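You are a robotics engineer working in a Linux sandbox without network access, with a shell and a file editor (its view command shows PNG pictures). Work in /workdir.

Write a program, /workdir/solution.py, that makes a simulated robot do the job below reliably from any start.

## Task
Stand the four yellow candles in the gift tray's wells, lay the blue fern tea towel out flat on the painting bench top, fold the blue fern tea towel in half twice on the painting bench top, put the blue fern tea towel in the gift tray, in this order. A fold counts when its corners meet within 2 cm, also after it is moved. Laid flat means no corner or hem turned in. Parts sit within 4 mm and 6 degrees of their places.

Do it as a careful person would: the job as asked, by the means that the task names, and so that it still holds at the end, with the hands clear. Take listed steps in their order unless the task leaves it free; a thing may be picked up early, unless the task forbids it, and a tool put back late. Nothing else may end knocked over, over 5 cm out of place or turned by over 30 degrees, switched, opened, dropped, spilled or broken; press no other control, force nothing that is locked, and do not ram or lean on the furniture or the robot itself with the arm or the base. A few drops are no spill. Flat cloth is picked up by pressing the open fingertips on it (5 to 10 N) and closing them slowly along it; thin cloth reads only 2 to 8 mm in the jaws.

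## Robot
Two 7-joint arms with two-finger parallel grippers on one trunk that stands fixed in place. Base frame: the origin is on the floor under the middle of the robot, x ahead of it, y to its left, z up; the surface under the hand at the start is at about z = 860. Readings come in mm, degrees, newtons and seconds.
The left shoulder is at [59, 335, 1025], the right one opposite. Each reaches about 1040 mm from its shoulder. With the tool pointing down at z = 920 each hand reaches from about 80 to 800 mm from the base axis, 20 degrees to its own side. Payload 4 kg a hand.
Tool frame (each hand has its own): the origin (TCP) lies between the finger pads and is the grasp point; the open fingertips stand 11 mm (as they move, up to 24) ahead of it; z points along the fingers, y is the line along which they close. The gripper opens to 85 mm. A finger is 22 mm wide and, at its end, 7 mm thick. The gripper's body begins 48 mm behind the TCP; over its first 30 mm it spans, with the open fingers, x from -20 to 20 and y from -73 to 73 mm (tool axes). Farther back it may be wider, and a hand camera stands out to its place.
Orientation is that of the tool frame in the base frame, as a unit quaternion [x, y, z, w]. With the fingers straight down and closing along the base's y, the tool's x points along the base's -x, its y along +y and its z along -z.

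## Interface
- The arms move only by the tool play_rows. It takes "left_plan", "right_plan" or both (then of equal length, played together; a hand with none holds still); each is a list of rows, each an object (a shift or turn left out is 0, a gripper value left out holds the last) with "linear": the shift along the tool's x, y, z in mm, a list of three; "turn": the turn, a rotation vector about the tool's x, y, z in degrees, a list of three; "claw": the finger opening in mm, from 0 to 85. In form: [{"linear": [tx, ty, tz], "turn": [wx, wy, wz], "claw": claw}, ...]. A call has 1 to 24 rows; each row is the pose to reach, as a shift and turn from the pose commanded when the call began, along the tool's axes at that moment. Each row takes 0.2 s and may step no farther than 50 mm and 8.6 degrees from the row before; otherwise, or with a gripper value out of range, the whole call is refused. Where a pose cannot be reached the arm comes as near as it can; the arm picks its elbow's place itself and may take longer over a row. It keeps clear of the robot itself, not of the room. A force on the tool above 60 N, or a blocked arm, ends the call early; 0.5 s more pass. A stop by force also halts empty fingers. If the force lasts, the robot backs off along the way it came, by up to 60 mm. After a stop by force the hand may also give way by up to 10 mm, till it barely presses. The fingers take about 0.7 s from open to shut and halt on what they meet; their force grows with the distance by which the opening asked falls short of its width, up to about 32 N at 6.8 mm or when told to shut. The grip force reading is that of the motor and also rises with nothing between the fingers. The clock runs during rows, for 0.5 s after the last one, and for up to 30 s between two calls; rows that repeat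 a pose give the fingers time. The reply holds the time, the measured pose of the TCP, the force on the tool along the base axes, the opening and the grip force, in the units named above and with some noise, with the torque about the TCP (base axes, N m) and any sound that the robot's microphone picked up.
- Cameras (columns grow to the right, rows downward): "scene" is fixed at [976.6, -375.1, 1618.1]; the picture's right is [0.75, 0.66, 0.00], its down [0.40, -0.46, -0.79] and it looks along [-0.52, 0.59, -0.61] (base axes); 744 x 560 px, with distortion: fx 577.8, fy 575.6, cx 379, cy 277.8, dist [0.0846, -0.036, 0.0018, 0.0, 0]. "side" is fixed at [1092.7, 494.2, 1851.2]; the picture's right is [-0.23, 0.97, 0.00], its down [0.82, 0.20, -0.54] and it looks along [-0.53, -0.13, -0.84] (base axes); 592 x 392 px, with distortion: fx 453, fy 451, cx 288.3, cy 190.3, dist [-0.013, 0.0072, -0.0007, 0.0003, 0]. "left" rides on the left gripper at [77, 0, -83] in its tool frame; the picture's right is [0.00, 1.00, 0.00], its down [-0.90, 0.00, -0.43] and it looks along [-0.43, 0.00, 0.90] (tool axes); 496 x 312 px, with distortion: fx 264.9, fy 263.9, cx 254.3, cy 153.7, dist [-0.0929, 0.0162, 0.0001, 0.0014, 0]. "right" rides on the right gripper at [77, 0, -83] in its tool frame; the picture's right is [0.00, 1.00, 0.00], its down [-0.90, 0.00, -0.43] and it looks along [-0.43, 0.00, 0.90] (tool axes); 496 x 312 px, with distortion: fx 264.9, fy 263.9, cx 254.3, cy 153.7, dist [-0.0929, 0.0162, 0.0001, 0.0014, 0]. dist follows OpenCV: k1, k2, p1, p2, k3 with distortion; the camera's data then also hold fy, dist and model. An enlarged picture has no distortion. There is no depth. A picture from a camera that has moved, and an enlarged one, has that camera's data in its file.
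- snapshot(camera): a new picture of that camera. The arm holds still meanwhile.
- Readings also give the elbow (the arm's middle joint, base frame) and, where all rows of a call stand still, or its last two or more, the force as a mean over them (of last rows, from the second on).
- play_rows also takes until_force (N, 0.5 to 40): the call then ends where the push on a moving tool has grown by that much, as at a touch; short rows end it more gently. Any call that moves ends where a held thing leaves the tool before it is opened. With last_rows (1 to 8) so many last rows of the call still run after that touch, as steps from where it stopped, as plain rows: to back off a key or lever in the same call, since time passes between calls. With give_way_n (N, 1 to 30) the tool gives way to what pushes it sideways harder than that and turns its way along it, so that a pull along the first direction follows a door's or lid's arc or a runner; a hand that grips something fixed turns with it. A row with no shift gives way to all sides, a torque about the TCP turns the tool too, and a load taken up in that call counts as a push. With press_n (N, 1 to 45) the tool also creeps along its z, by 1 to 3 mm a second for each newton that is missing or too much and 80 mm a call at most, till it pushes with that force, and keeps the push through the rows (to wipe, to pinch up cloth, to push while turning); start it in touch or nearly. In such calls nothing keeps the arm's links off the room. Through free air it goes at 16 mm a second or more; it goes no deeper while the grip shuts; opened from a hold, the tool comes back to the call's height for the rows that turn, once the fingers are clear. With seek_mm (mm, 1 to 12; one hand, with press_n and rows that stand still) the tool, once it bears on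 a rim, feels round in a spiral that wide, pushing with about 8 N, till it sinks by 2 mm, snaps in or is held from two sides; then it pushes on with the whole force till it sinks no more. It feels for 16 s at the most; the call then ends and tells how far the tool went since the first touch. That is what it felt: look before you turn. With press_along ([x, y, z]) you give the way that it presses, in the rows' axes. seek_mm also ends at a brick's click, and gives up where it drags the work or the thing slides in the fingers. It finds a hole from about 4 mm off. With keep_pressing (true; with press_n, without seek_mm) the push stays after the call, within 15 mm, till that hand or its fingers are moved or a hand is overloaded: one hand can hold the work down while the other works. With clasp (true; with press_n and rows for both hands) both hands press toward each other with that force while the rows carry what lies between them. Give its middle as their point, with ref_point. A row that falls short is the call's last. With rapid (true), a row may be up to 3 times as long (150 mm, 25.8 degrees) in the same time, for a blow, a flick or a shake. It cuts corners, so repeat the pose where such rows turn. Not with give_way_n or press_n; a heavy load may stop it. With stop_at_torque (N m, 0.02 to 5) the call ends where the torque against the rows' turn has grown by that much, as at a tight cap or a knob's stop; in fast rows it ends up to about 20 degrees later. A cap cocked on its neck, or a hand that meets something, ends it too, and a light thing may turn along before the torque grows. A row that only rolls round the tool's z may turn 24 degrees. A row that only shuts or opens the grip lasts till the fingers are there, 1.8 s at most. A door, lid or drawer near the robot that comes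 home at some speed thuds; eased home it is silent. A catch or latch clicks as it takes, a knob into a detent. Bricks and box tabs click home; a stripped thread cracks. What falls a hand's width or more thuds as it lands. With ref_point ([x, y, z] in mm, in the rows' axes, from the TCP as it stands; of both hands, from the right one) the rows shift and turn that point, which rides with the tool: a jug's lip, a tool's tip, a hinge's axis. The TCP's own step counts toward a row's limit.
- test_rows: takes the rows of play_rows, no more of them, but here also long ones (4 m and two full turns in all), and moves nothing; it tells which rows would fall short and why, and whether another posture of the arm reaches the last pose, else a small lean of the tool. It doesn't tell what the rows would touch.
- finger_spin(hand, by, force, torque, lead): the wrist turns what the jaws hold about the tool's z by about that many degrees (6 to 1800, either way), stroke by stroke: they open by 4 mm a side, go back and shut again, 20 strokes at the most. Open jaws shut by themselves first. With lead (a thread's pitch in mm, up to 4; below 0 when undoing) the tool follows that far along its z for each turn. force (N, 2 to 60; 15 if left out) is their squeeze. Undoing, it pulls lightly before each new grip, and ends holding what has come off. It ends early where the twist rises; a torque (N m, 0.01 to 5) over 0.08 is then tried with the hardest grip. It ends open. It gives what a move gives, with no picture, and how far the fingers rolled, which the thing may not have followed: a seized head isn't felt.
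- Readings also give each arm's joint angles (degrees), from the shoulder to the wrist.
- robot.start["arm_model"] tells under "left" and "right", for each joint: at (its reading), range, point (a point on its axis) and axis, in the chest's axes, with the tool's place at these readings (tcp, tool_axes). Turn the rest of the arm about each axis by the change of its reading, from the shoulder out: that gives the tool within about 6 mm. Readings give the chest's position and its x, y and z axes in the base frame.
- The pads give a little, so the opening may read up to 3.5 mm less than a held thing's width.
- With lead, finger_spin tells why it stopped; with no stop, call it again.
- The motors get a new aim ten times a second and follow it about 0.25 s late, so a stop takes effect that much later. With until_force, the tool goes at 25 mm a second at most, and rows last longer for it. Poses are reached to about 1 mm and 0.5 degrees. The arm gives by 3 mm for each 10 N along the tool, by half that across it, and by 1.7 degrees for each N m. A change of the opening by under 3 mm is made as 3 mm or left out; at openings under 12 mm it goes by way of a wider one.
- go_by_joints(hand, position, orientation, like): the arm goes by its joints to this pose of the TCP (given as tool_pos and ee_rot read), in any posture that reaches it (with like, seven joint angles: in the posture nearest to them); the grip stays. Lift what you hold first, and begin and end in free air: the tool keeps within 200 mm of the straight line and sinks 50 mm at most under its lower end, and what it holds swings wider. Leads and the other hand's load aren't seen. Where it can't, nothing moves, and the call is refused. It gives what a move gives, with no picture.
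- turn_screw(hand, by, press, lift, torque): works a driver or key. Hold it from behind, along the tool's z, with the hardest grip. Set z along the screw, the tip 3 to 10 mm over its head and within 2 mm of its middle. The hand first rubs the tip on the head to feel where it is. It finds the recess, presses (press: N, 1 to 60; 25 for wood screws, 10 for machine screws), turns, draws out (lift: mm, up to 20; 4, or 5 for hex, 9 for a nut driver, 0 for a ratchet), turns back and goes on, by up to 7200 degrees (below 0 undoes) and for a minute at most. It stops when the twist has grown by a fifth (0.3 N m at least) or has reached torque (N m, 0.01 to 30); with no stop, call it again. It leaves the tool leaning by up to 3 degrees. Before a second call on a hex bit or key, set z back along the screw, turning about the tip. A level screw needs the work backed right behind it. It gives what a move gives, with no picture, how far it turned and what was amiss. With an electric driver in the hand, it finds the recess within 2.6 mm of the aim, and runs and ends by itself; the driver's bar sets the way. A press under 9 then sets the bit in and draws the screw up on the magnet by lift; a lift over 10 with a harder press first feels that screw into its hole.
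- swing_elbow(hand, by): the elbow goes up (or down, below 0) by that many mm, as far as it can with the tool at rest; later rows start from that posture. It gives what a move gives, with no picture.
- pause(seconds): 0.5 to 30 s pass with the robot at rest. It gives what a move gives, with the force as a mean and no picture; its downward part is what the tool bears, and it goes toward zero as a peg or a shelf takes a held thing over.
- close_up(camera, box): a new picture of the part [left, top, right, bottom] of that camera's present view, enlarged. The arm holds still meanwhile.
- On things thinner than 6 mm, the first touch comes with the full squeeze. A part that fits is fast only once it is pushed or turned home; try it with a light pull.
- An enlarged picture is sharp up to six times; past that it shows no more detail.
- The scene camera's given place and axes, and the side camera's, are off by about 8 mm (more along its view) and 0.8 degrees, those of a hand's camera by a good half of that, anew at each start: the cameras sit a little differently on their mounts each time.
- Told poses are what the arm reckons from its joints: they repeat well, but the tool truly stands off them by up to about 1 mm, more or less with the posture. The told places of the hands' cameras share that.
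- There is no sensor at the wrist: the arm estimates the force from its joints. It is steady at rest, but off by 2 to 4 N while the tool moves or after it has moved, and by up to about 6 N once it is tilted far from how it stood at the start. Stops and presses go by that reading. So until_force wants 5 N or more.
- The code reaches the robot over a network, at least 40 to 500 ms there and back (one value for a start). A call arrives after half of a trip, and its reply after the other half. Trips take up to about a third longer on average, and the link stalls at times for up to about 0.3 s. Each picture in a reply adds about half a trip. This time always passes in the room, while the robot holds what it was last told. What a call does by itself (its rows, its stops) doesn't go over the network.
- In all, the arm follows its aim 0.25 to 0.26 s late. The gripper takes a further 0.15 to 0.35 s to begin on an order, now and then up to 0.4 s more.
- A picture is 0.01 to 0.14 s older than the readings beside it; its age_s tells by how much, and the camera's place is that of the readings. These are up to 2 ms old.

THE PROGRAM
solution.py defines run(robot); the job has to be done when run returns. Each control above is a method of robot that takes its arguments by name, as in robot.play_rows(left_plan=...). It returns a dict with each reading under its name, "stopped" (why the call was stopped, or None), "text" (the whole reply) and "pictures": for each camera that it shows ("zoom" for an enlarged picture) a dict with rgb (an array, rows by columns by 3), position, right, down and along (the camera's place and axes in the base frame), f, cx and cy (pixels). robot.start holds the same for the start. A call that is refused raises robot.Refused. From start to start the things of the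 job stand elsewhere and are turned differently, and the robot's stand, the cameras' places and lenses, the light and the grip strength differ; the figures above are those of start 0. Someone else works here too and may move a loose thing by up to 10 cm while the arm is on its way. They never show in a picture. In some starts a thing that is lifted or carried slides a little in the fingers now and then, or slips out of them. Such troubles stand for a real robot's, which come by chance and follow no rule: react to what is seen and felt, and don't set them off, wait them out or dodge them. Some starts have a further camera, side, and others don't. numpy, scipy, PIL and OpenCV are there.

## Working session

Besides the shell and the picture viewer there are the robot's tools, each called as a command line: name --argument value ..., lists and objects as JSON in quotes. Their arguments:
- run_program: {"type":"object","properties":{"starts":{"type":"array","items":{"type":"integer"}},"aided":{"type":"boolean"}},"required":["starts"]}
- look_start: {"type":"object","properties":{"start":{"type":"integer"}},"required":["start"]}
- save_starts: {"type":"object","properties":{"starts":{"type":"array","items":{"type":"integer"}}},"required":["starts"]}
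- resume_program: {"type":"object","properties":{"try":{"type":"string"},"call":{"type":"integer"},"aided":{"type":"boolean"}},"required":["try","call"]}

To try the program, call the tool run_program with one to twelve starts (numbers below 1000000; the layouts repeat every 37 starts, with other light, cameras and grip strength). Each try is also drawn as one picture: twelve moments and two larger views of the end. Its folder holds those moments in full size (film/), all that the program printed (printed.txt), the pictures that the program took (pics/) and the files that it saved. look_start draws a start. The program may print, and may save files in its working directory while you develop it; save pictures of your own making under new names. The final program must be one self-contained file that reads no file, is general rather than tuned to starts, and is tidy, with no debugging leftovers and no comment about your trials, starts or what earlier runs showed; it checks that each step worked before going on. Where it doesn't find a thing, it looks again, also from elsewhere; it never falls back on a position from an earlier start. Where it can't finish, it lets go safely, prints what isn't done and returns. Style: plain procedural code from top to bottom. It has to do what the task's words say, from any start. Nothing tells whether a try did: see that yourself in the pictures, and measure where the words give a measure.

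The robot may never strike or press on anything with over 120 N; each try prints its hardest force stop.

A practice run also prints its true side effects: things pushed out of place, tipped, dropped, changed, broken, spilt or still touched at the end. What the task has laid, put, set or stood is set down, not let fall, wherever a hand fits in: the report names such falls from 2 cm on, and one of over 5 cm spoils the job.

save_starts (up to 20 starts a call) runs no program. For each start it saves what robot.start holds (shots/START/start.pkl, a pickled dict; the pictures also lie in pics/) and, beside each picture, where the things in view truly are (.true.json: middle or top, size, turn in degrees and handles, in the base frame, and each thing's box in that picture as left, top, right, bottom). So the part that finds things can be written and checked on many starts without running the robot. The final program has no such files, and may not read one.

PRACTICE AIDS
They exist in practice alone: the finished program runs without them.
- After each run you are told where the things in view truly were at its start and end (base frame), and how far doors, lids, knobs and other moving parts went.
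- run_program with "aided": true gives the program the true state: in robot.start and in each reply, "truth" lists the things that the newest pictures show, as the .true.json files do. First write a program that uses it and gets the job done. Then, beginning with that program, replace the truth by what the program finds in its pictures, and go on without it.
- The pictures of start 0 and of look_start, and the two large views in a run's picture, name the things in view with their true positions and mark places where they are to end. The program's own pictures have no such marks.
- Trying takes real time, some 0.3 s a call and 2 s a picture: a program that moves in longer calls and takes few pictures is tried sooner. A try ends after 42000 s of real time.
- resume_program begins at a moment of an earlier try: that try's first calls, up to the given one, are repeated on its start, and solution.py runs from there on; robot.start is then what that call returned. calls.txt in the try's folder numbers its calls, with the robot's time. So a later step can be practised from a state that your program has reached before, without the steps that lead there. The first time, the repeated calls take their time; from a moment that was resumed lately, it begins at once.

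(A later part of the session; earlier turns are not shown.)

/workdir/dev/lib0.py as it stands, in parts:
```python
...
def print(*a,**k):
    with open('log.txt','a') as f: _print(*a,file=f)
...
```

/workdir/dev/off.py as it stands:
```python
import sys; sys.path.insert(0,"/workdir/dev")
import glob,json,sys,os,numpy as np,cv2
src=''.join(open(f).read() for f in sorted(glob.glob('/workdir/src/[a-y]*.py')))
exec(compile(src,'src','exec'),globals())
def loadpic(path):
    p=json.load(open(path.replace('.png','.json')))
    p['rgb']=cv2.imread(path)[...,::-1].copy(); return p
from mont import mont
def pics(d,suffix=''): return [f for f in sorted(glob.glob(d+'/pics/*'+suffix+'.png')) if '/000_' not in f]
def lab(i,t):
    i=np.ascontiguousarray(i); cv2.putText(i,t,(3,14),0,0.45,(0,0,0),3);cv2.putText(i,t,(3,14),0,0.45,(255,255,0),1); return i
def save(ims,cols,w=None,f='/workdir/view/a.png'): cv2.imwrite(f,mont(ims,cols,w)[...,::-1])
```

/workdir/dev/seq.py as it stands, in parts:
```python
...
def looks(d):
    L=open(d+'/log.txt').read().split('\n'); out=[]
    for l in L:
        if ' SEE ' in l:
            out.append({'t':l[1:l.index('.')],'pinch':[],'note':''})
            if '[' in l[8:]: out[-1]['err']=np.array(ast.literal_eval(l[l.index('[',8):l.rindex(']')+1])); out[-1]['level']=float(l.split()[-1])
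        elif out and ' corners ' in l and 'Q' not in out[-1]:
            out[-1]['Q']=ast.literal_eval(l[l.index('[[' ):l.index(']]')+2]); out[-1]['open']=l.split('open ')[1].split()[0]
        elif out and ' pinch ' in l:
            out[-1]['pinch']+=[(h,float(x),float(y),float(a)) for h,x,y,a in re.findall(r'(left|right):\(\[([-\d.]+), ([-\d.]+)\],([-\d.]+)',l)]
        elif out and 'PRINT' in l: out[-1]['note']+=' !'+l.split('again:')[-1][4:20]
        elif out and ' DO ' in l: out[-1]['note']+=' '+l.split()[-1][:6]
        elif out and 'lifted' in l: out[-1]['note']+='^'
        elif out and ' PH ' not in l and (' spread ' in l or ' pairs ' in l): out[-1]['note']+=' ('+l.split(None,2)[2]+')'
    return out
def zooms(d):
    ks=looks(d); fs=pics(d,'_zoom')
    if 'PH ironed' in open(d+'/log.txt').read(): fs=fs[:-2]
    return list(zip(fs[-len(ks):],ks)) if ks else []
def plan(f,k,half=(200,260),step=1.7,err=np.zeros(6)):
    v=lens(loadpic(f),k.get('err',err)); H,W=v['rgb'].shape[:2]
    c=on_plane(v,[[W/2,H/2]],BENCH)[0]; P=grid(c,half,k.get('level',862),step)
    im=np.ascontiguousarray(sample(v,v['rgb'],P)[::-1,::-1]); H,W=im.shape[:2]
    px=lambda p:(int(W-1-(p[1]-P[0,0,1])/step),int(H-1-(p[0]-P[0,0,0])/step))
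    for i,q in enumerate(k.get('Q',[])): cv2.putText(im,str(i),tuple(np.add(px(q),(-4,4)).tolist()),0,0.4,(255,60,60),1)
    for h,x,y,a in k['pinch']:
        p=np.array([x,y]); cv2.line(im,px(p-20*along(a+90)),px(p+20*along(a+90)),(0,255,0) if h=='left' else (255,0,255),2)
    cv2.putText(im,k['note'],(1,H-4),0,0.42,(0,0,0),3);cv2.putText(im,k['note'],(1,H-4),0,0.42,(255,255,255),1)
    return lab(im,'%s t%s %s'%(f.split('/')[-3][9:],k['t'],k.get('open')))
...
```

run_program --starts '[222,223,225,226,227,229,231,232,234,236,248,255]' --aided false

```text
start 222: the program ran to its end; ended at 529 s after 240 calls; force stops 0; side effects: none; picture: runs/073_start222/film.png
truly, at the start (base frame, mm): beeswax votive middle [327.0, 510.0, 878.0], turned 180.0 degrees; beeswax votive middle [416.0, 607.0, 898.0], turned -109.0 degrees; beeswax votive middle [465.0, 499.0, 877.0], turned -6.0 degrees; beeswax votive middle [542.0, 595.0, 898.0], turned -90.0 degrees; blue fern tea towel middle [425.0, 0.0, 880.0], its own corners [[314.0, -100.0, 863.0], [456.0, -58.0, 861.0], [541.0, 36.0, 868.0], [397.0, 70.0, 861.0]], 30% lying open; painting bench top top [740.0, 650.0, 860.0], turned -90.0 degrees; gift tray top [445.0, 797.0, 872.0], turned -90.0 degrees; gift parts board middle [445.0, 730.0, 864.0], turned -90.0 degrees; gift tray middle [445.0, 770.0, 881.0], turned -90.0 degrees; wooden palette middle [680.0, -30.0, 862.0], turned -86.0 degrees
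truly, at the end (base frame, mm): beeswax votive middle [475.0, 678.0, 902.0], turned -57.0 degrees; beeswax votive middle [359.0, 678.0, 902.0], turned -104.0 degrees; beeswax votive middle [416.0, 678.0, 902.0], turned 42.0 degrees; beeswax votive middle [533.0, 678.0, 902.0], turned -89.0 degrees; blue fern tea towel middle [442.0, 798.0, 876.0], its own corners [[352.0, 738.0, 877.0], [351.0, 742.0, 877.0], [348.0, 742.0, 882.0], [357.0, 735.0, 882.0]], 27% lying open; painting bench top top [740.0, 650.0, 860.0], turned -90.0 degrees; gift tray top [445.0, 797.0, 872.0], turned -90.0 degrees; gift tray middle [445.0, 770.0, 881.0], turned -90.0 degrees; gift parts board middle [445.0, 730.0, 864.0], turned -90.0 degrees
truly, parts that move: painting bench top far right drawer slides from 0 (shut) to 601 (open) mm: 0 at the start, 0 to 0 on the way, 0 at the end; painting bench top right drawer slides from 0 (shut) to 601 (open) mm: 0 at the start, 0 to 0 on the way, 0 at the end; painting bench top left drawer slides from 0 (shut) to 601 (open) mm: 0 at the start, 0 to 0 on the way, 0 at the end; painting bench bottom right drawer slides from 0 (shut) to 601 (open) mm: 0 at the start, 0 to 0 on the way, 0 at the end; painting bench bottom left drawer slides from 0 (shut) to 601 (open) mm: 0 at the start, 0 to 0 on the way, 0 at the end; painting bench bottom far right drawer slides from 0 (shut) to 601 (open) mm: 0 at the start, 0 to 0 on the way, 0 at the end; brush spinner crank turns from 0 (shut) to 360 (open) degrees: -0 at the start, -0 to -0 on the way, -0 at the end

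start 223: the program ran to its end; ended at 1007 s after 429 calls; force stops 0; side effects: none; picture: runs/073_start223/film.png
truly, at the start (base frame, mm): beeswax votive middle [398.0, -155.0, 898.0], turned -90.0 degrees; beeswax votive middle [461.0, -189.0, 898.0], turned 91.0 degrees; beeswax votive middle [527.0, -155.0, 898.0], turned -90.0 degrees; beeswax votive middle [598.0, -247.0, 877.0], turned 6.0 degrees; blue fern tea towel middle [489.0, -724.0, 879.0], its own corners [[371.0, -814.0, 862.0], [522.0, -775.0, 861.0], [619.0, -722.0, 861.0], [423.0, -664.0, 863.0]], 32% lying open; painting bench top top [790.0, -100.0, 860.0], turned -90.0 degrees; gift tray top [495.0, 47.0, 872.0], turned -90.0 degrees; gift tray middle [495.0, 20.0, 881.0], turned -90.0 degrees; gift parts board middle [495.0, -20.0, 864.0], turned -90.0 degrees; wide priming brush middle [761.0, 100.0, 866.0], turned -92.0 degrees; blue handled flat brush middle [761.0, 171.0, 866.0], turned -87.0 degrees
truly, at the end (base frame, mm): beeswax votive middle [409.0, -73.0, 902.0], turned -90.0 degrees; beeswax votive middle [467.0, -74.0, 902.0], turned 91.0 degrees; beeswax votive middle [525.0, -72.0, 902.0], turned -90.0 degrees; beeswax votive middle [583.0, -74.0, 902.0], turned 121.0 degrees; blue fern tea towel middle [488.0, 46.0, 876.0], its own corners [[403.0, -14.0, 883.0], [413.0, -1.0, 877.0], [395.0, -12.0, 880.0], [398.0, -11.0, 873.0]], 27% lying open; painting bench top top [790.0, -100.0, 860.0], turned -90.0 degrees; gift tray top [495.0, 47.0, 872.0], turned -90.0 degrees; gift tray middle [495.0, 20.0, 881.0], turned -90.0 degrees; gift parts board middle [495.0, -20.0, 864.0], turned -90.0 degrees

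start 225: the program ran to its end; ended at 1080 s after 497 calls; force stops 0; side effects: none; picture: runs/073_start225/film.png
truly, at the start (base frame, mm): beeswax votive middle [424.0, -195.0, 877.0], turned 179.0 degrees; beeswax votive middle [484.0, -117.0, 898.0], turned 124.0 degrees; beeswax votive middle [577.0, -105.0, 898.0], turned -90.0 degrees; beeswax votive middle [720.0, -121.0, 877.0], turned 87.0 degrees; blue fern tea towel middle [535.0, -701.0, 879.0], its own corners [[470.0, -791.0, 865.0], [549.0, -733.0, 861.0], [615.0, -731.0, 862.0], [501.0, -623.0, 861.0]], 26% lying open; painting bench top top [840.0, -50.0, 860.0], turned -90.0 degrees; gift tray top [545.0, 97.0, 872.0], turned -90.0 degrees; gift tray middle [545.0, 70.0, 881.0], turned -90.0 degrees; gift parts board middle [545.0, 30.0, 864.0], turned -90.0 degrees; wide priming brush middle [811.0, 150.0, 866.0], turned -92.0 degrees; blue handled flat brush middle [811.0, 221.0, 866.0], turned -87.0 degrees; red filbert brush middle [820.0, 291.0, 865.0], turned -90.0 degrees
truly, at the end (base frame, mm): beeswax votive middle [626.0, -20.0, 902.0], turned -155.0 degrees; beeswax votive middle [510.0, -16.0, 902.0], turned 123.0 degrees; beeswax votive middle [568.0, -17.0, 902.0], turned -92.0 degrees; beeswax votive middle [452.0, -15.0, 902.0], turned 82.0 degrees; blue fern tea towel middle [529.0, 92.0, 877.0], its own corners [[437.0, 44.0, 876.0], [439.0, 39.0, 875.0], [435.0, 42.0, 878.0], [441.0, 35.0, 884.0]], 25% lying open; painting bench top top [840.0, -50.0, 860.0], turned -90.0 degrees; gift tray top [541.0, 102.0, 872.0], turned -92.0 degrees; gift tray middle [541.0, 76.0, 881.0], turned -92.0 degrees; gift parts board middle [545.0, 35.0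, 864.0], turned -92.0 degrees

start 226: the program ran to its end; ended at 726 s after 318 calls; force stops 0; side effects: none; picture: runs/073_start226/film.png
truly, at the start (base frame, mm): beeswax votive middle [410.0, 633.0, 898.0], turned -95.0 degrees; beeswax votive middle [463.0, 645.0, 898.0], turned -90.0 degrees; beeswax votive middle [527.0, 645.0, 898.0], turned -90.0 degrees; beeswax votive middle [587.0, 552.0, 878.0], turned -179.0 degrees; blue fern tea towel middle [498.0, 73.0, 876.0], its own corners [[380.0, -13.0, 863.0], [539.0, 13.0, 861.0], [640.0, 81.0, 861.0], [456.0, 197.0, 861.0]], 36% lying open; painting bench top top [790.0, 700.0, 860.0], turned -90.0 degrees; gift tray top [495.0, 847.0, 872.0], turned -90.0 degrees; wooden palette middle [730.0, 20.0, 862.0], turned -86.0 degrees
truly, at the end (base frame, mm): beeswax votive middle [409.0, 724.0, 902.0], turned -96.0 degrees; beeswax votive middle [467.0, 725.0, 902.0], turned -90.0 degrees; beeswax votive middle [524.0, 725.0, 902.0], turned -91.0 degrees; beeswax votive middle [583.0, 726.0, 902.0], turned -115.0 degrees; blue fern tea towel middle [501.0, 843.0, 876.0], its own corners [[410.0, 785.0, 877.0], [416.0, 784.0, 875.0], [415.0, 782.0, 884.0], [411.0, 781.0, 877.0]], 26% lying open; painting bench top top [790.0, 700.0, 860.0], turned -90.0 degrees; gift tray top [495.0, 846.0, 872.0], turned -90.0 degrees; gift tray middle [495.0, 819.0, 881.0], turned -90.0 degrees; gift parts board middle [495.0, 780.0, 864.0], turned -90.0 degrees
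truly, parts that move: brush spinner crank turns from 0 (shut) to 360 (open) degrees: -0 at the start, -0 to -0 on the way, -0 at the end; brush spinner chuck turns from 0 (shut) to 360 (open) degrees: -0 at the start, -0 to -0 on the way, -0 at the end

start 227: the program ran to its end; ended at 1488 s after 656 calls; force stops 0; side effects: none; picture: runs/073_start227/film.png
truly, at the start (base frame, mm): beeswax votive middle [575.0, 100.0, 877.0], turned -176.0 degrees; beeswax votive middle [562.0, 195.0, 898.0], turned -90.0 degrees; beeswax votive middle [479.0, 179.0, 898.0], turned 120.0 degrees; beeswax votive middle [655.0, 187.0, 898.0], turned -18.0 degrees; blue fern tea towel middle [581.0, -353.0, 876.0], its own corners [[459.0, -447.0, 863.0], [607.0, -407.0, 861.0], [716.0, -371.0, 863.0], [573.0, -252.0, 861.0]], 33% lying open; painting bench top top [890.0, 250.0, 860.0], turned -90.0 degrees; gift tray top [595.0, 397.0, 872.0], turned -90.0 degrees
truly, at the end (base frame, mm): beeswax votive middle [625.0, 276.0, 902.0], turned -131.0 degrees; beeswax votive middle [565.0, 276.0, 902.0], turned -96.0 degrees; beeswax votive middle [509.0, 277.0, 902.0], turned 120.0 degrees; beeswax votive middle [683.0, 277.0, 902.0], turned -12.0 degrees; blue fern tea towel middle [601.0, 392.0, 876.0], its own corners [[508.0, 336.0, 874.0], [510.0, 333.0, 875.0], [507.0, 336.0, 877.0], [514.0, 334.0, 884.0]], 26% lying open; painting bench top top [890.0, 250.0, 860.0], turned -90.0 degrees; gift tray top [595.0, 397.0, 872.0], turned -90.0 degrees; gift tray middle [595.0, 370.0, 881.0], turned -90.0 degrees; gift parts board middle [595.0, 330.0, 864.0], turned -90.0 degrees
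truly, parts that move: painting bench top right drawer slides from 0 (shut) to 601 (open) mm: 0 at the start, 0 to 0 on the way, 0 at the end; painting bench top left drawer slides from 0 (shut) to 601 (open) mm: 0 at the start, 0 to 0 on the way, 0 at the end; painting bench bottom right drawer slides from 0 (shut) to 601 (open) mm: 0 at the start, 0 to 0 on the way, 0 at the end; painting bench bottom left drawer slides from 0 (shut) to 601 (open) mm: 0 at the start, 0 to 0 on the way, 0 at the end; painting bench top far right drawer slides from 0 (shut) to 601 (open) mm: 0 at the start, 0 to 0 on the way, 0 at the end; painting bench bottom far right drawer slides from 0 (shut) to 601 (open) mm: 0 at the start, 0 to 0 on the way, 0 at the end

start 229: the program ran to its end; ended at 1356 s after 546 calls; force stops 0; side effects: none; picture: runs/073_start229/film.png
truly, at the start (base frame, mm): beeswax votive middle [498.0, 145.0, 898.0], turned -90.0 degrees; beeswax votive middle [573.0, 56.0, 877.0], turned 179.0 degrees; beeswax votive middle [627.0, 145.0, 898.0], turned -90.0 degrees; beeswax votive middle [709.0, 160.0, 898.0], turned -91.0 degrees; blue fern tea towel middle [577.0, -419.0, 877.0], its own corners [[519.0, -523.0, 879.0], [602.0, -489.0, 861.0], [725.0, -375.0, 861.0], [550.0, -344.0, 861.0]], 34% lying open; painting bench top top [890.0, 200.0, 860.0], turned -90.0 degrees; gift tray top [595.0, 347.0, 872.0], turned -90.0 degrees; gift tray middle [595.0, 320.0, 881.0], turned -90.0 degrees; gift parts board middle [595.0, 280.0, 864.0], turned -90.0 degrees
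truly, at the end (base frame, mm): beeswax votive middle [567.0, 229.0, 902.0], turned -90.0 degrees; beeswax votive middle [509.0, 229.0, 902.0], turned -44.0 degrees; beeswax votive middle [625.0, 229.0, 902.0], turned -90.0 degrees; beeswax votive middle [682.0, 229.0, 902.0], turned -91.0 degrees; blue fern tea towel middle [599.0, 345.0, 876.0], its own corners [[510.0, 287.0, 875.0], [509.0, 291.0, 874.0], [505.0, 290.0, 880.0], [512.0, 287.0, 880.0]], 26% lying open; painting bench top top [890.0, 200.0, 860.0], turned -90.0 degrees; gift tray top [595.0, 348.0, 872.0], turned -90.0 degrees; gift tray middle [595.0, 321.0, 881.0], turned -90.0 degrees; gift parts board middle [595.0, 280.0, 864.0], turned -90.0 degrees

start 231: the program ran to its end; ended at 716 s after 353 calls; force stops 0; side effects: none; picture: runs/073_start231/film.png
truly, at the start (base frame, mm): beeswax votive middle [424.0, 162.0, 877.0], turned 178.0 degrees; beeswax votive middle [513.0, 245.0, 898.0], turned -90.0 degrees; beeswax votive middle [567.0, 218.0, 898.0], turned 88.0 degrees; beeswax votive middle [642.0, 245.0, 898.0], turned -90.0 degrees; blue fern tea towel middle [542.0, -303.0, 879.0], its own corners [[477.0, -402.0, 868.0], [573.0, -372.0, 861.0], [679.0, -315.0, 861.0], [514.0, -213.0, 861.0]], 28% lying open; painting bench top top [840.0, 300.0, 860.0], turned -90.0 degrees; gift tray top [545.0, 447.0, 872.0], turned -90.0 degrees; gift parts board middle [545.0, 380.0, 864.0], turned -90.0 degrees; gift tray middle [545.0, 420.0, 881.0], turned -90.0 degrees; glass muller middle [830.0, -200.0, 910.0], turned 90.0 degrees
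truly, at the end (base frame, mm): beeswax votive middle [459.0, 329.0, 902.0], turned -99.0 degrees; beeswax votive middle [517.0, 328.0, 902.0], turned -91.0 degrees; beeswax votive middle [574.0, 329.0, 902.0], turned 88.0 degrees; beeswax votive middle [633.0, 329.0, 902.0], turned -90.0 degrees; blue fern tea towel middle [550.0, 447.0, 876.0], its own corners [[458.0, 389.0, 875.0], [461.0, 391.0, 873.0], [460.0, 387.0, 877.0], [460.0, 386.0, 874.0]], 27% lying open; painting bench top top [840.0, 300.0, 860.0], turned -90.0 degrees; gift tray top [545.0, 448.0, 872.0], turned -90.0 degrees; gift tray middle [545.0, 421.0, 881.0], turned -90.0 degrees; gift parts board middle [545.0, 380.0, 864.0], turned -90.0 degrees

start 232: the program ran to its end; ended at 431 s after 212 calls; force stops 0; side effects: none; picture: runs/073_start232/film.png
truly, at the start (base frame, mm): beeswax votive middle [408.0, 8.0, 877.0], turned -1.0 degrees; beeswax votive middle [466.0, 66.0, 898.0], turned -141.0 degrees; beeswax votive middle [527.0, 95.0, 898.0], turned -90.0 degrees; beeswax votive middle [592.0, 95.0, 898.0], turned -90.0 degrees; blue fern tea towel middle [487.0, -431.0, 877.0], its own corners [[428.0, -523.0, 866.0], [523.0, -492.0, 861.0], [631.0, -399.0, 861.0], [481.0, -359.0, 861.0]], 33% lying open; painting bench top top [790.0, 150.0, 860.0], turned -90.0 degrees; gift tray top [495.0, 297.0, 872.0], turned -90.0 degrees; gift tray middle [495.0, 270.0, 881.0], turned -90.0 degrees; gift parts board middle [495.0, 230.0, 864.0], turned -90.0 degrees
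truly, at the end (base frame, mm): beeswax votive middle [408.0, 175.0, 902.0], turned 118.0 degrees; beeswax votive middle [466.0, 175.0, 902.0], turned -137.0 degrees; beeswax votive middle [525.0, 175.0, 902.0], turned -90.0 degrees; beeswax votive middle [583.0, 176.0, 902.0], turned -95.0 degrees; blue fern tea towel middle [494.0, 290.0, 876.0], its own corners [[399.0, 233.0, 875.0], [400.0, 236.0, 873.0], [404.0, 233.0, 879.0], [402.0, 237.0, 876.0]], 26% lying open; painting bench top top [790.0, 150.0, 860.0], turned -90.0 degrees; gift tray top [495.0, 296.0, 872.0], turned -90.0 degrees; gift tray middle [495.0, 269.0, 881.0], turned -90.0 degrees; gift parts board middle [495.0, 230.0, 864.0], turned -90.0 degrees

start 234: the program ran to its end; ended at 436 s after 211 calls; force stops 0; side effects: none; picture: runs/073_start234/film.png
truly, at the start (base frame, mm): beeswax votive middle [344.0, 106.0, 877.0], turned 178.0 degrees; beeswax votive middle [413.0, 195.0, 898.0], turned -90.0 degrees; beeswax votive middle [486.0, 203.0, 898.0], turned 73.0 degrees; beeswax votive middle [542.0, 195.0, 898.0], turned -90.0 degrees; blue fern tea towel middle [431.0, -315.0, 880.0], its own corners [[344.0, -421.0, 876.0], [461.0, -345.0, 861.0], [552.0, -277.0, 882.0], [366.0, -240.0, 861.0]], 28% lying open; painting bench top top [740.0, 250.0, 860.0], turned -90.0 degrees; gift tray top [445.0, 397.0, 872.0], turned -90.0 degrees; gift parts board middle [445.0, 330.0, 864.0], turned -90.0 degrees; gift tray middle [445.0, 370.0, 881.0], turned -90.0 degrees
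truly, at the end (base frame, mm): beeswax votive middle [358.0, 276.0, 902.0], turned 171.0 degrees; beeswax votive middle [416.0, 276.0, 902.0], turned -89.0 degrees; beeswax votive middle [474.0, 277.0, 902.0], turned 69.0 degrees; beeswax votive middle [533.0, 277.0, 902.0], turned -90.0 degrees; blue fern tea towel middle [444.0, 394.0, 876.0], its own corners [[360.0, 327.0, 873.0], [359.0, 333.0, 873.0], [357.0, 327.0, 876.0], [356.0, 332.0, 875.0]], 27% lying open; painting bench top top [740.0, 250.0, 860.0], turned -90.0 degrees; gift tray top [445.0, 397.0, 872.0], turned -90.0 degrees; gift tray middle [445.0, 370.0, 881.0], turned -90.0 degrees; gift parts board middle [445.0, 330.0, 864.0], turned -90.0 degrees

start 236: the program ran to its end; ended at 428 s after 208 calls; force stops 0; side effects: none; picture: runs/073_start236/film.png
truly, at the start (base frame, mm): beeswax votive middle [426.0, 263.0, 898.0], turned -74.0 degrees; beeswax votive middle [513.0, 295.0, 898.0], turned -90.0 degrees; beeswax votive middle [601.0, 275.0, 898.0], turned 70.0 degrees; beeswax votive middle [674.0, 209.0, 878.0], turned 8.0 degrees; blue fern tea towel middle [543.0, -297.0, 877.0], its own corners [[414.0, -369.0, 862.0], [553.0, -341.0, 861.0], [688.0, -284.0, 861.0], [467.0, -211.0, 861.0]], 34% lying open; painting bench top top [840.0, 350.0, 860.0], turned -90.0 degrees; gift tray top [545.0, 497.0, 872.0], turned -90.0 degrees
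truly, at the end (base frame, mm): beeswax votive middle [458.0, 377.0, 902.0], turned -75.0 degrees; beeswax votive middle [517.0, 376.0, 902.0], turned -90.0 degrees; beeswax votive middle [573.0, 377.0, 902.0], turned 70.0 degrees; beeswax votive middle [631.0, 376.0, 902.0], turned 117.0 degrees; blue fern tea towel middle [545.0, 492.0, 876.0], its own corners [[457.0, 431.0, 873.0], [456.0, 434.0, 874.0], [456.0, 428.0, 875.0], [461.0, 427.0, 877.0]], 26% lying open; painting bench top top [840.0, 350.0, 860.0], turned -90.0 degrees; gift tray top [545.0, 497.0, 872.0], turned -90.0 degrees; gift tray middle [545.0, 470.0, 881.0], turned -90.0 degrees; gift parts board middle [545.0, 430.0, 864.0], turned -90.0 degrees
truly, parts that move: painting bench top right drawer slides from 0 (shut) to 601 (open) mm: 0 at the start, 0 to 0 on the way, 0 at the end; painting bench top left drawer slides from 0 (shut) to 601 (open) mm: 0 at the start, 0 to 0 on the way, 0 at the end; painting bench bottom right drawer slides from 0 (shut) to 601 (open) mm: 0 at the start, 0 to 0 on the way, 0 at the end; painting bench bottom left drawer slides from 0 (shut) to 601 (open) mm: 0 at the start, 0 to 0 on the way, 0 at the end; painting bench bottom far right drawer slides from 0 (shut) to 601 (open) mm: 0 at the start, 0 to 0 on the way, 0 at the end

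start 248: the program ran to its end; ended at 509 s after 232 calls; force stops 0; side effects: none; picture: runs/073_start248/film.png
truly, at the start (base frame, mm): beeswax votive middle [348.0, 595.0, 898.0], turned -90.0 degrees; beeswax votive middle [413.0, 595.0, 898.0], turned -90.0 degrees; beeswax votive middle [484.0, 579.0, 898.0], turned -146.0 degrees; beeswax votive middle [549.0, 509.0, 877.0], turned -1.0 degrees; blue fern tea towel middle [438.0, 52.0, 883.0], its own corners [[333.0, -46.0, 865.0], [484.0, 9.0, 861.0], [558.0, 103.0, 862.0], [365.0, 72.0, 861.0]], 26% lying open; painting bench top top [740.0, 650.0, 860.0], turned -90.0 degrees; gift tray top [445.0, 797.0, 872.0], turned -90.0 degrees; gift parts board middle [445.0, 730.0, 864.0], turned -90.0 degrees; gift tray middle [445.0, 770.0, 881.0], turned -90.0 degrees; wooden palette middle [680.0, -30.0, 862.0], turned -86.0 degrees; glass muller middle [730.0, 150.0, 910.0], turned 90.0 degrees
truly, at the end (base frame, mm): beeswax votive middle [359.0, 676.0, 902.0], turned -89.0 degrees; beeswax votive middle [417.0, 677.0, 902.0], turned -91.0 degrees; beeswax votive middle [474.0, 676.0, 902.0], turned -146.0 degrees; beeswax votive middle [533.0, 678.0, 902.0], turned 150.0 degrees; blue fern tea towel middle [439.0, 792.0, 876.0], its own corners [[350.0, 730.0, 874.0], [350.0, 728.0, 877.0], [350.0, 736.0, 883.0], [356.0, 726.0, 881.0]], 27% lying open; painting bench top top [740.0, 650.0, 860.0], turned -90.0 degrees; gift tray top [445.0, 797.0, 872.0], turned -90.0 degrees; gift tray middle [445.0, 770.0, 881.0], turned -90.0 degrees; gift parts board middle [445.0, 730.0, 864.0], turned -90.0 degrees
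truly, parts that move: painting bench top far right drawer slides from 0 (shut) to 601 (open) mm: 0 at the start, 0 to 0 on the way, 0 at the end; painting bench top right drawer slides from 0 (shut) to 601 (open) mm: 0 at the start, 0 to 0 on the way, 0 at the end; painting bench top left drawer slides from 0 (shut) to 601 (open) mm: 0 at the start, 0 to 0 on the way, 0 at the end; painting bench bottom right drawer slides from 0 (shut) to 601 (open) mm: 0 at the start, 0 to 0 on the way, 0 at the end; painting bench bottom left drawer slides from 0 (shut) to 601 (open) mm: 0 at the start, 0 to 0 on the way, 0 at the end; painting bench bottom far right drawer slides from 0 (shut) to 601 (open) mm: 0 at the start, 0 to 0 on the way, 0 at the end; brush spinner crank turns from 0 (shut) to 360 (open) degrees: -0 at the start, -0 to -0 on the way, -0 at the end

start 255: the program ran to its end; ended at 2228 s after 933 calls; force stops 0; side effects: none; picture: runs/073_start255/film.png
truly, at the start (base frame, mm): beeswax votive middle [513.0, 199.0, 877.0], turned 176.0 degrees; beeswax votive middle [617.0, 262.0, 898.0], turned 178.0 degrees; beeswax votive middle [448.0, 213.0, 877.0], turned -2.0 degrees; beeswax votive middle [664.0, 313.0, 898.0], turned 8.0 degrees; blue fern tea towel middle [534.0, -321.0, 879.0], its own corners [[502.0, -424.0, 879.0], [576.0, -376.0, 861.0], [656.0, -322.0, 861.0], [474.0, -272.0, 861.0]], 29% lying open; painting bench top top [840.0, 350.0, 860.0], turned -90.0 degrees; gift tray top [545.0, 497.0, 872.0], turned -90.0 degrees; gift parts board middle [545.0, 430.0, 864.0], turned -90.0 degrees; gift tray middle [545.0, 470.0, 881.0], turned -90.0 degrees
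truly, at the end (base frame, mm): beeswax votive middle [516.0, 375.0, 902.0], turned 170.0 degrees; beeswax votive middle [574.0, 375.0, 902.0], turned 178.0 degrees; beeswax votive middle [458.0, 375.0, 902.0], turned 71.0 degrees; beeswax votive middle [632.0, 375.0, 902.0], turned 9.0 degrees; blue fern tea towel middle [546.0, 488.0, 876.0], its own corners [[455.0, 431.0, 874.0], [454.0, 432.0, 873.0], [457.0, 435.0, 887.0], [454.0, 432.0, 876.0]], 26% lying open; painting bench top top [840.0, 350.0, 860.0], turned -90.0 degrees; gift tray top [545.0, 496.0, 872.0], turned -90.0 degrees; gift tray middle [545.0, 469.0, 881.0], turned -90.0 degrees; gift parts board middle [545.0, 430.0, 864.0], turned -90.0 degrees
```

```bash
cd /workdir; python3 dev/sum.py runs/073_start*; python3 - <<'EOF'
import numpy as np
from itertools import combinations
D={222:[[352,738,877],[351,742,877],[348,742,882],[357,735,882]],223:[[403,-14,883],[413,-1,877],[395,-12,880],[398,-11,873]],225:[[437,44,876],[439,39,875],[435,42,878],[441,35,884]],226:[[410,785,877],[416,784,875],[415,782,884],[411,781,877]],227:[[508,336,874],[510,333,875],[507,336,877],[514,334,884]],229:[[510,287,875],[509,291,874],[505,290,880],[512,287,880]],231:[[458,389,875],[461,391,873],[460,387,877],[460,386,874]],232:[[399,233,875],[400,236,873],[404,233,879],[402,237,876]],234:[[360,327,873],[359,333,873],[357,327,876],[356,332,875]],236:[[457,431,873],[456,434,874],[456,428,875],[461,427,877]],248:[[350,730,874],[350,728,877],[350,736,883],[356,726,881]],255:[[455,431,874],[454,432,873],[457,435,887],[454,432,876]]}
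for k,q in D.items(): print(k,round(max(np.linalg.norm(np.subtract(a,b)) for a,b in combinations(q,2)),1),end='; ')
EOF
```

```text
222: !the candle was missed! w w u w u w |t231| .29 D .62 L .87 L 1.0 b0.6 F1@363 .50 f0.57 F2@403 .25 g14 sl .25 g10 sc T .26 g14 END528/1426
223: w w w u w |t184| .31 D .57 L !the held thing left the to! .31 D ^ .44 L .65 L 1.0 b15.0 L .99 b0.4 F1@415 .49 f0.84 F2@449 .25 g28 .25 D ^ .24 D .23 D ^ .41 L .52 L .40 L .77 L .83 L 1.0 b8.1 L .98 splay .99 s 1.0 b0.0 F1@867 .49 f0.73 F2@900 !the pleat does not hold bo! .48 f0.84 F2@914 .25 g16 sl .24 g13 sc T .25 g11 END1006/3340
225: w u w !the candle does not go int! w u w w |t280| .25 D .56 L .76 L .80 L .87 L .86 L .92 OUT .99 splay .99 s 1.0 b4.3 L .99 s 1.0 b2.7 F1@636 .50 f0.48 F2@669 .26 g21 .26 D ^ .23 D .24 D ^ .49 L .48 L .63 L .77 L .99 b1.2 F1@960 .50 f0.47 F2@995 .26 g13 sl .25 g10 sc T .25 g11 END1079/3477
226: w w w u !the candle has been moved! w |t211| .35 D .78 L .92 L 1.0 b0.1 F1@337 .50 f1.08 U L .55 L .55 L .81 L .99 splay 1.0 b0.1 F1@564 .49 f0.58 F2@603 .25 g12 sl .25 g10 sc T .25 g12 END725/2241
227: w w w u w |t174| .31 D .51 L .49 L .42 D ^ .39 L .99 splay .98 b7.1 L 1.0 b6.1 L 1.0 b0.4 F1@458 .49 f1.13 U L .47 L .50 L .53 D ^ .39 L .61 L .92 L .98 b14.0 L .99 b0.0 F1@790 .48 f1.40 U L .42 L .47 L .64 L .88 L .98 b0.0 F1@1029 .48 f1.37 U L .43 L .50 L .65 L .71 L .98 splay .98 b4.3 L .98 b0.0 F1@1322 .49 f0.31 F2@1352 !the pleat does not hold bo! .48 f0.87 F2@1366 .25 g13 sl .25 g11 sl .24 g10 sc T .25 g12 END1488/5435
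229: w !the candle has been moved! w w u w |t198| .33 D .80 L .98 splay .98 L .99 b13.7 L 1.0 b0.7 F1@383 .50 f0.66 F2@423 .25 g11 sl .25 g161 .25 D ^ .43 L .54 L .61 L .74 L .99 b7.2 L .99 s 1.0 b5.1 L 1.0 b4.1 F1@814 .44 f3.54 U L .41 L .55 L .47 L .59 L .61 D ^ .57 L .60 L 1.0 b0.0 F1@1176 .50 f0.58 F2@1212 .25 g9 sl .25 g29 sl .25 g27 sc T .25 g15 END1355/4462
231: w w w u !the candle has been moved! w |t193| .27 D .75 L .93 L .97 s .99 s .99 b8.9 L 1.0 b0.0 F1@379 .50 f0.70 F2@408 .24 g42 .24 D ^ .47 L .48 L .77 L 1.0 b0.0 F1@587 .49 f0.42 F2@621 .25 g9 sl .25 g10 sc T .25 g11 END716/2340
232: w w w u w |t161| .32 D .57 L .73 L 1.0 b3.3 F1@280 .50 f0.89 F2@310 .25 g10 sl .25 g10 sl .25 g9 sc T .25 g10 END430/1319
234: !the candle has been moved! w w w u w |t175| .26 D .54 L .82 L 1.0 b0.0 F1@290 .50 f0.50 F2@324 .26 g12 sl .25 g11 sc T .25 g11 END435/1311
236: w w w u w !the held thing left the to! w |t194| .32 D .73 L .98 b2.8 F1@271 .50 f0.37 F2@305 .25 g13 sl .24 g12 sc T .26 g11 END427/1250
248: !the candle has been moved! w w w u w |t199| .25 D .59 L .94 splay .98 b6.8 L 1.0 b0.0 F1@344 .50 f0.40 F2@382 .26 g11 sl .25 g10 sc T .26 g13 END508/1399
255: w w u w !the candle does not go int! u w w |t307| .27 D .50 L .53 L .99 s 1.0 b2.6 F1@444 .50 f0.43 F2@475 .26 g25 .26 D ^ .46 L .36 L .33 D ^ .34 L .35 L .58 L .75 L .99 s 1.0 b2.3 F1@834 .50 f0.49 sl .50 f0.44 F2@882 .26 g39 .27 D ^ .28 D .28 D ^ .47 L .44 L .55 L .66 L .98 splay .98 s .99 b0.0 F1@1204 .48 f1.38 U L .42 L .48 L .55 L .67 L .97 s .98 b7.6 L 1.0 b0.0 F1@1514 .43 f1.80 U L .36 L .51 L .46 L .49 D ^ .42 L .51 L .55 L .85 L .97 s .99 b3.1 F1@1931 .45 f2.06 U L .94 splay .93 L .99 b2.2 F1@2078 .50 f0.63 F2@2115 .25 g11 sl .25 g10 sc T .25 g10 END2228/8588
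222 11.4; 223 21.3; 225 12.7; 226 9.3; 227 11.8; 229 7.8; 231 5.7; 232 7.8; 234 7.0; 236 9.1; 248 11.8; 255 14.6; 
```

View /workdir/runs/073_start223/film.png

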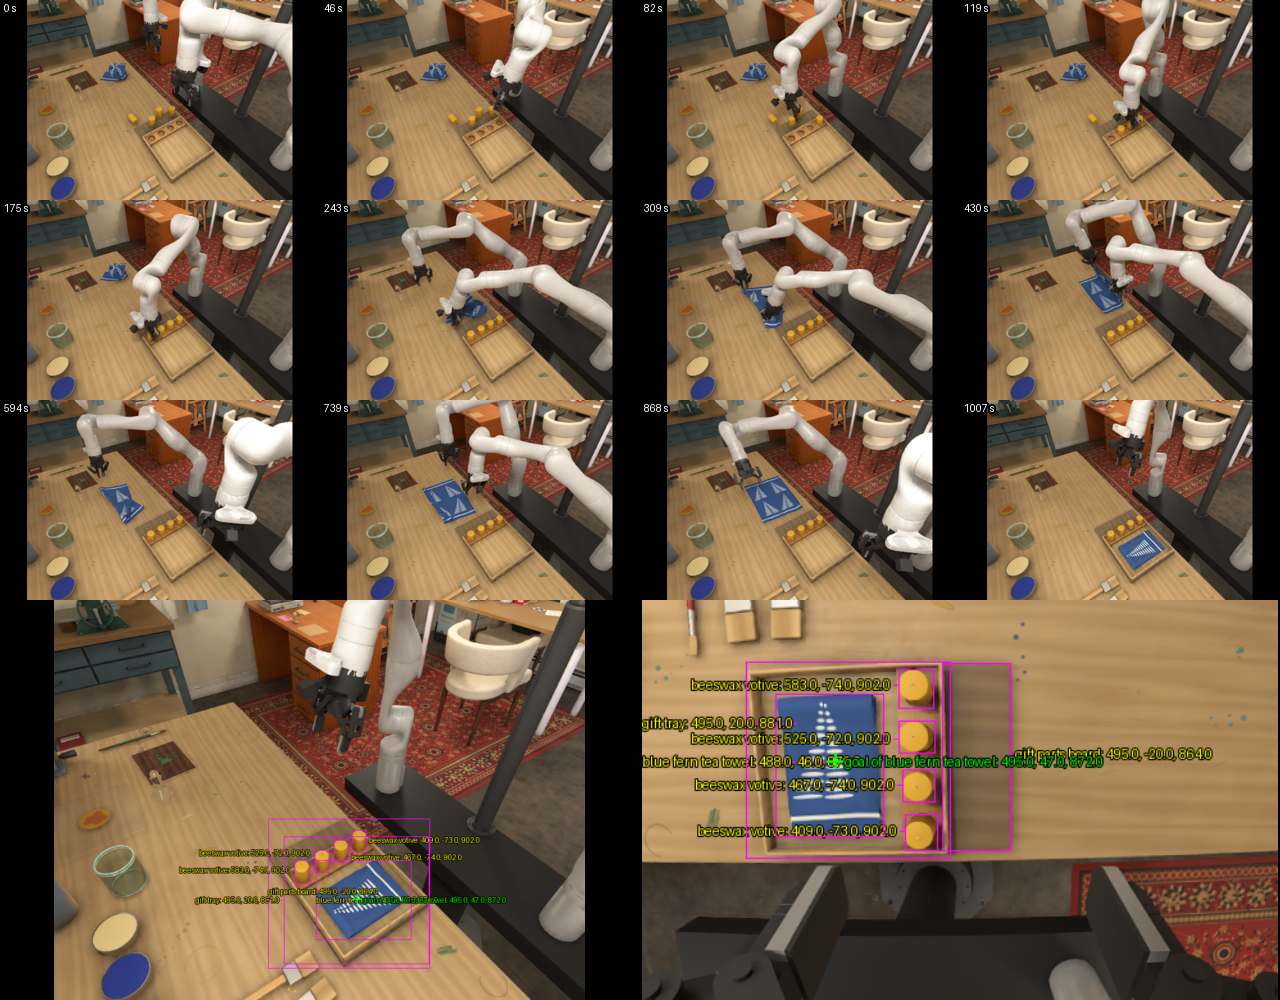

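```bash
cd /workdir; python3 - <<'EOF'
exec(open('/workdir/dev/seq.py').read().split("if __name__")[0])
rows=[]
for d in sorted(glob.glob('runs/073_start*')):
    Z=zooms(d)
    for i,(f,k) in enumerate(Z):
        if 'unfold' in k['note']: rows+=[plan(*Z[j],step=1.6,half=(160,235)) for j in (i-1,i)]
print(len(rows)); save(rows[:20],4)
EOF
grep -h -B12 "DO unfold" runs/073_start{226,227,229,255}/log.txt | grep "shut\|taut\|corner_near\|strip_flaw" | cut -c1-130
```

```text
16
[349.8/903]   shut l z2 gap 2.9 gf 6 F[0, 1, 9] r z1 gap 3.2 gf 12 F[0, 0, 9]
[352.9/919] draw_taut -> 342.20
[355.6/939] corner_near -> [545.2, 259.6]
[355.6/947] corner_near -> [525.2, -106.9]
[375.8/1019] strip_flaw -> 1.08
[467.1/1466]   shut l z2 gap 2.4 gf 42 F[1, 0, 10] r z1 gap 2.4 gf 42 F[2, 0, 10]
[469.6/1476] draw_taut -> 333.25
[472.1/1489] corner_near -> [626.3, 91.1]
[472.1/1494] corner_near -> [631.3, -275.3]
[487.9/1536] strip_flaw -> 1.13
[797.5/2706]   shut l z3 gap 2.4 gf 41 F[0, 0, 2] r z1 gap 2.4 gf 41 F[1, 0, 3]
[800.0/2718] draw_taut -> 334.74
[802.5/2734] corner_near -> [629.9, 95.3]
[802.5/2740] corner_near -> [627.6, -267.0]
[821.0/2791] strip_flaw -> 1.40
[1041.9/3639]   shut l z2 gap 3.1 gf 42 F[1, -1, 9] r z1 gap 3.6 gf 6 F[1, -1, 11]
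[1045.2/3657] draw_taut -> 331.86
[1047.8/3675] corner_near -> [622.0, 107.2]
[1047.8/3682] corner_near -> [630.5, -257.8]
[1065.1/3742] strip_flaw -> 1.37
[824.8/2538]   shut l z1 gap 2.3 gf 42 F[1, 2, 10] r z1 gap 2.3 gf 42 F[1, 0, 10]
[827.9/2554] draw_taut -> 333.04
[830.8/2574] corner_near -> [622.3, 31.7]
[830.8/2583] corner_near -> [602.7, -337.9]
[851.1/2650] strip_flaw -> 3.54
[1217.5/4018]   shut l z2 gap 3.2 gf 9 F[0, -1, 9] r z1 gap 2.0 gf 43 F[1, 1, 9]
[1220.5/4035] draw_taut -> 333.93
[1223.3/4053] corner_near -> [580.3, 159.3]
[1223.3/4063] corner_near -> [593.9, -208.4]
[1241.8/4139] strip_flaw -> 1.38
[1527.1/5478]   shut l z2 gap 3.2 gf 15 F[0, 1, 9] r z1 gap 2.5 gf 43 F[2, 0, 9]
[1529.6/5502] draw_taut -> 330.39
[1532.2/5530] corner_near -> [601.7, 194.0]
[1532.2/5540] corner_near -> [576.9, -170.2]
[1551.1/5641] strip_flaw -> 1.80
[1944.9/7606]   shut l z2 gap 2.5 gf 43 F[-2, 1, 11] r z1 gap 2.8 gf 20 F[0, 1, 10]
[1947.5/7618] draw_taut -> 327.85
[1950.1/7635] corner_near -> [562.2, 175.5]
[1950.1/7643] corner_near -> [622.8, -185.1]
[1968.3/7698] strip_flaw -> 2.06
```

View /workdir/view/a.png

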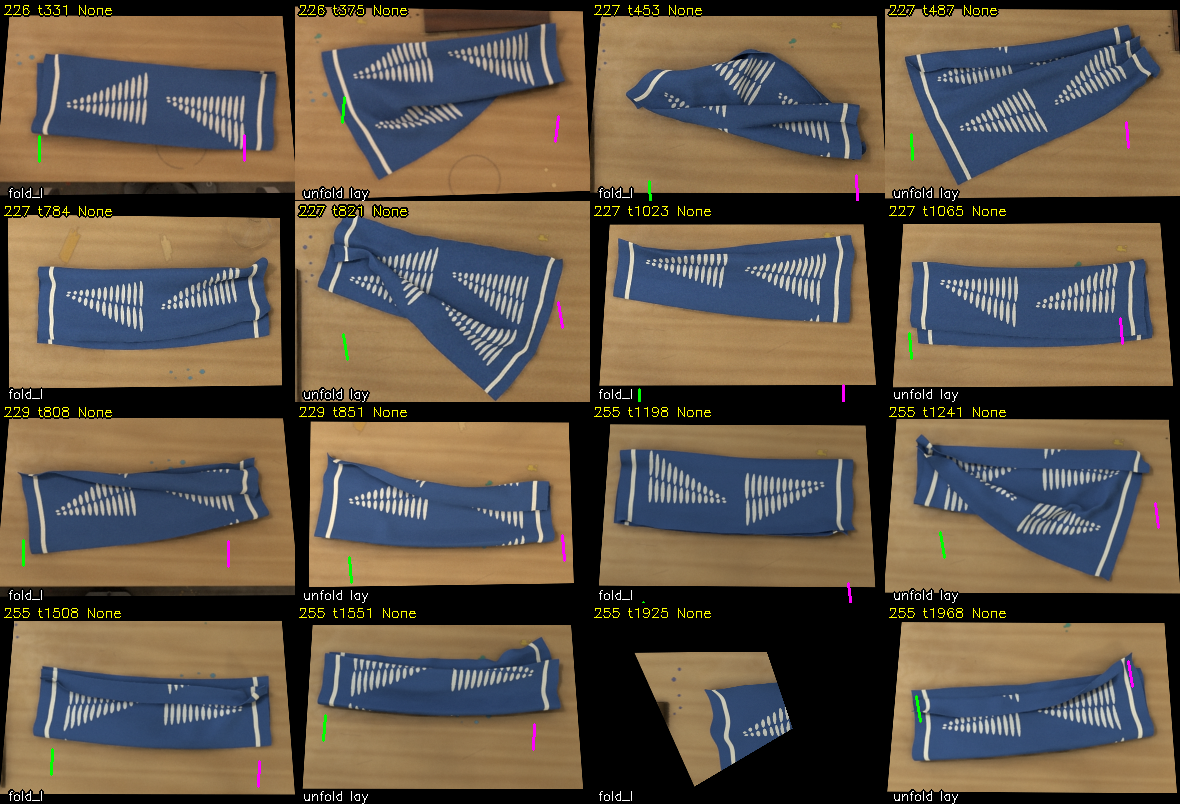

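```bash
cd /workdir; python3 - <<'EOF'
s=open('/workdir/dev/seq.py').read()
s=s.replace("out.append({'t':l[1:l.index('.')],","out.append({'t':l[1:l.index('.')],'tt':float(l[1:l.index('/')]),")
i=s.index("def zooms(d):"); j=s.index("def plan(")
s=s[:i]+'''def zooms(d):
    C=[(float(l.split()[1]),int(l.split()[0])) for l in open(d+'/calls.txt') if 'close_up' in l]
    return [(d+'/pics/%03d_zoom.png'%min(C,key=lambda c:abs(c[0]-k['tt']))[1],k) for k in looks(d)]
'''+s[j:]
open('/workdir/dev/seq.py','w').write(s)
exec(s.split("if __name__")[0])
rows=[]
for d in sorted(glob.glob('runs/073_start*')):
    Z=zooms(d)
    for i,(f,k) in enumerate(Z):
        if 'unfold' in k['note']: rows+=[plan(*Z[j],step=1.6,half=(160,235)) for j in (i-1,i)]
print(len(rows)); save(rows[:20],4)
EOF
```

```text
Traceback (most recent call last):
  File "<stdin>", line 14, in <module>
  File "<string>", line 23, in plan
  File "<string>", line 6, in loadpic
FileNotFoundError: [Errno 2] No such file or directory: 'runs/073_start226/pics/162_zoom.json'
```

```bash
cd /workdir; ls runs/073_start226/pics/*zoom.png | tr '\n' ' ' | sed 's#runs/073_start226/pics/##g'; echo; grep close_up runs/073_start226/calls.txt | tr '\n' ';'; grep -c . runs/073_start226/calls.txt
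```

```text
030_zoom.png 038_zoom.png 048_zoom.png 055_zoom.png 065_zoom.png 072_zoom.png 087_zoom.png 104_zoom.png 112_zoom.png 118_zoom.png 146_zoom.png 164_zoom.png 181_zoom.png 197_zoom.png 199_zoom.png 219_zoom.png 237_zoom.png 254_zoom.png 269_zoom.png 285_zoom.png 293_zoom.png 296_zoom.png 315_zoom.png 334_zoom.png 347_zoom.png 364_zoom.png 
23 48.3 s close_up;29 56.1 s close_up;37 69.9 s close_up;43 77.8 s close_up;51 91.6 s close_up;57 101.0 s close_up;69 123.4 s close_up;82 153.3 s close_up;89 161.9 s close_up;95 170.2 s close_up;118 215.5 s close_up;134 252.1 s close_up;148 292.0 s close_up;162 332.1 s close_up;164 337.6 s close_up;182 376.4 s close_up;198 415.5 s close_up;213 460.2 s close_up;227 501.8 s close_up;241 544.5 s close_up;249 559.7 s close_up;251 565.2 s close_up;269 604.5 s close_up;287 644.9 s close_up;299 677.0 s close_up;315 720.1 s close_up;318
```

```bash
cd /workdir; python3 - <<'EOF'
s=open('/workdir/dev/seq.py').read()
i=s.index("def zooms(d):"); j=s.index("def plan(")
s=s[:i]+'''def zoomtimes(d):
    T=[float(l.split()[1]) for l in open(d+'/calls.txt') if 'close_up' in l]
    fs=sorted(glob.glob(d+'/pics/*_zoom.png'),key=lambda f:int(f.split('/')[-1].split('_')[0])); assert len(T)==len(fs),(d,len(T),len(fs))
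    return list(zip(T,fs))
def zooms(d):
    C=zoomtimes(d)
    return [(min(C,key=lambda c:abs(c[0]-k['tt']))[1],k) for k in looks(d)]
'''+s[j:]
open('/workdir/dev/seq.py','w').write(s)
exec(s.split("if __name__")[0])
rows=[]
for d in sorted(glob.glob('runs/073_start*')):
    Z=zooms(d)
    for i,(f,k) in enumerate(Z):
        if 'unfold' in k['note']: rows+=[plan(*Z[j],step=1.6,half=(160,235)) for j in (i-1,i)]
print(len(rows)); save(rows[:20],4)
EOF
```

```text
16
```

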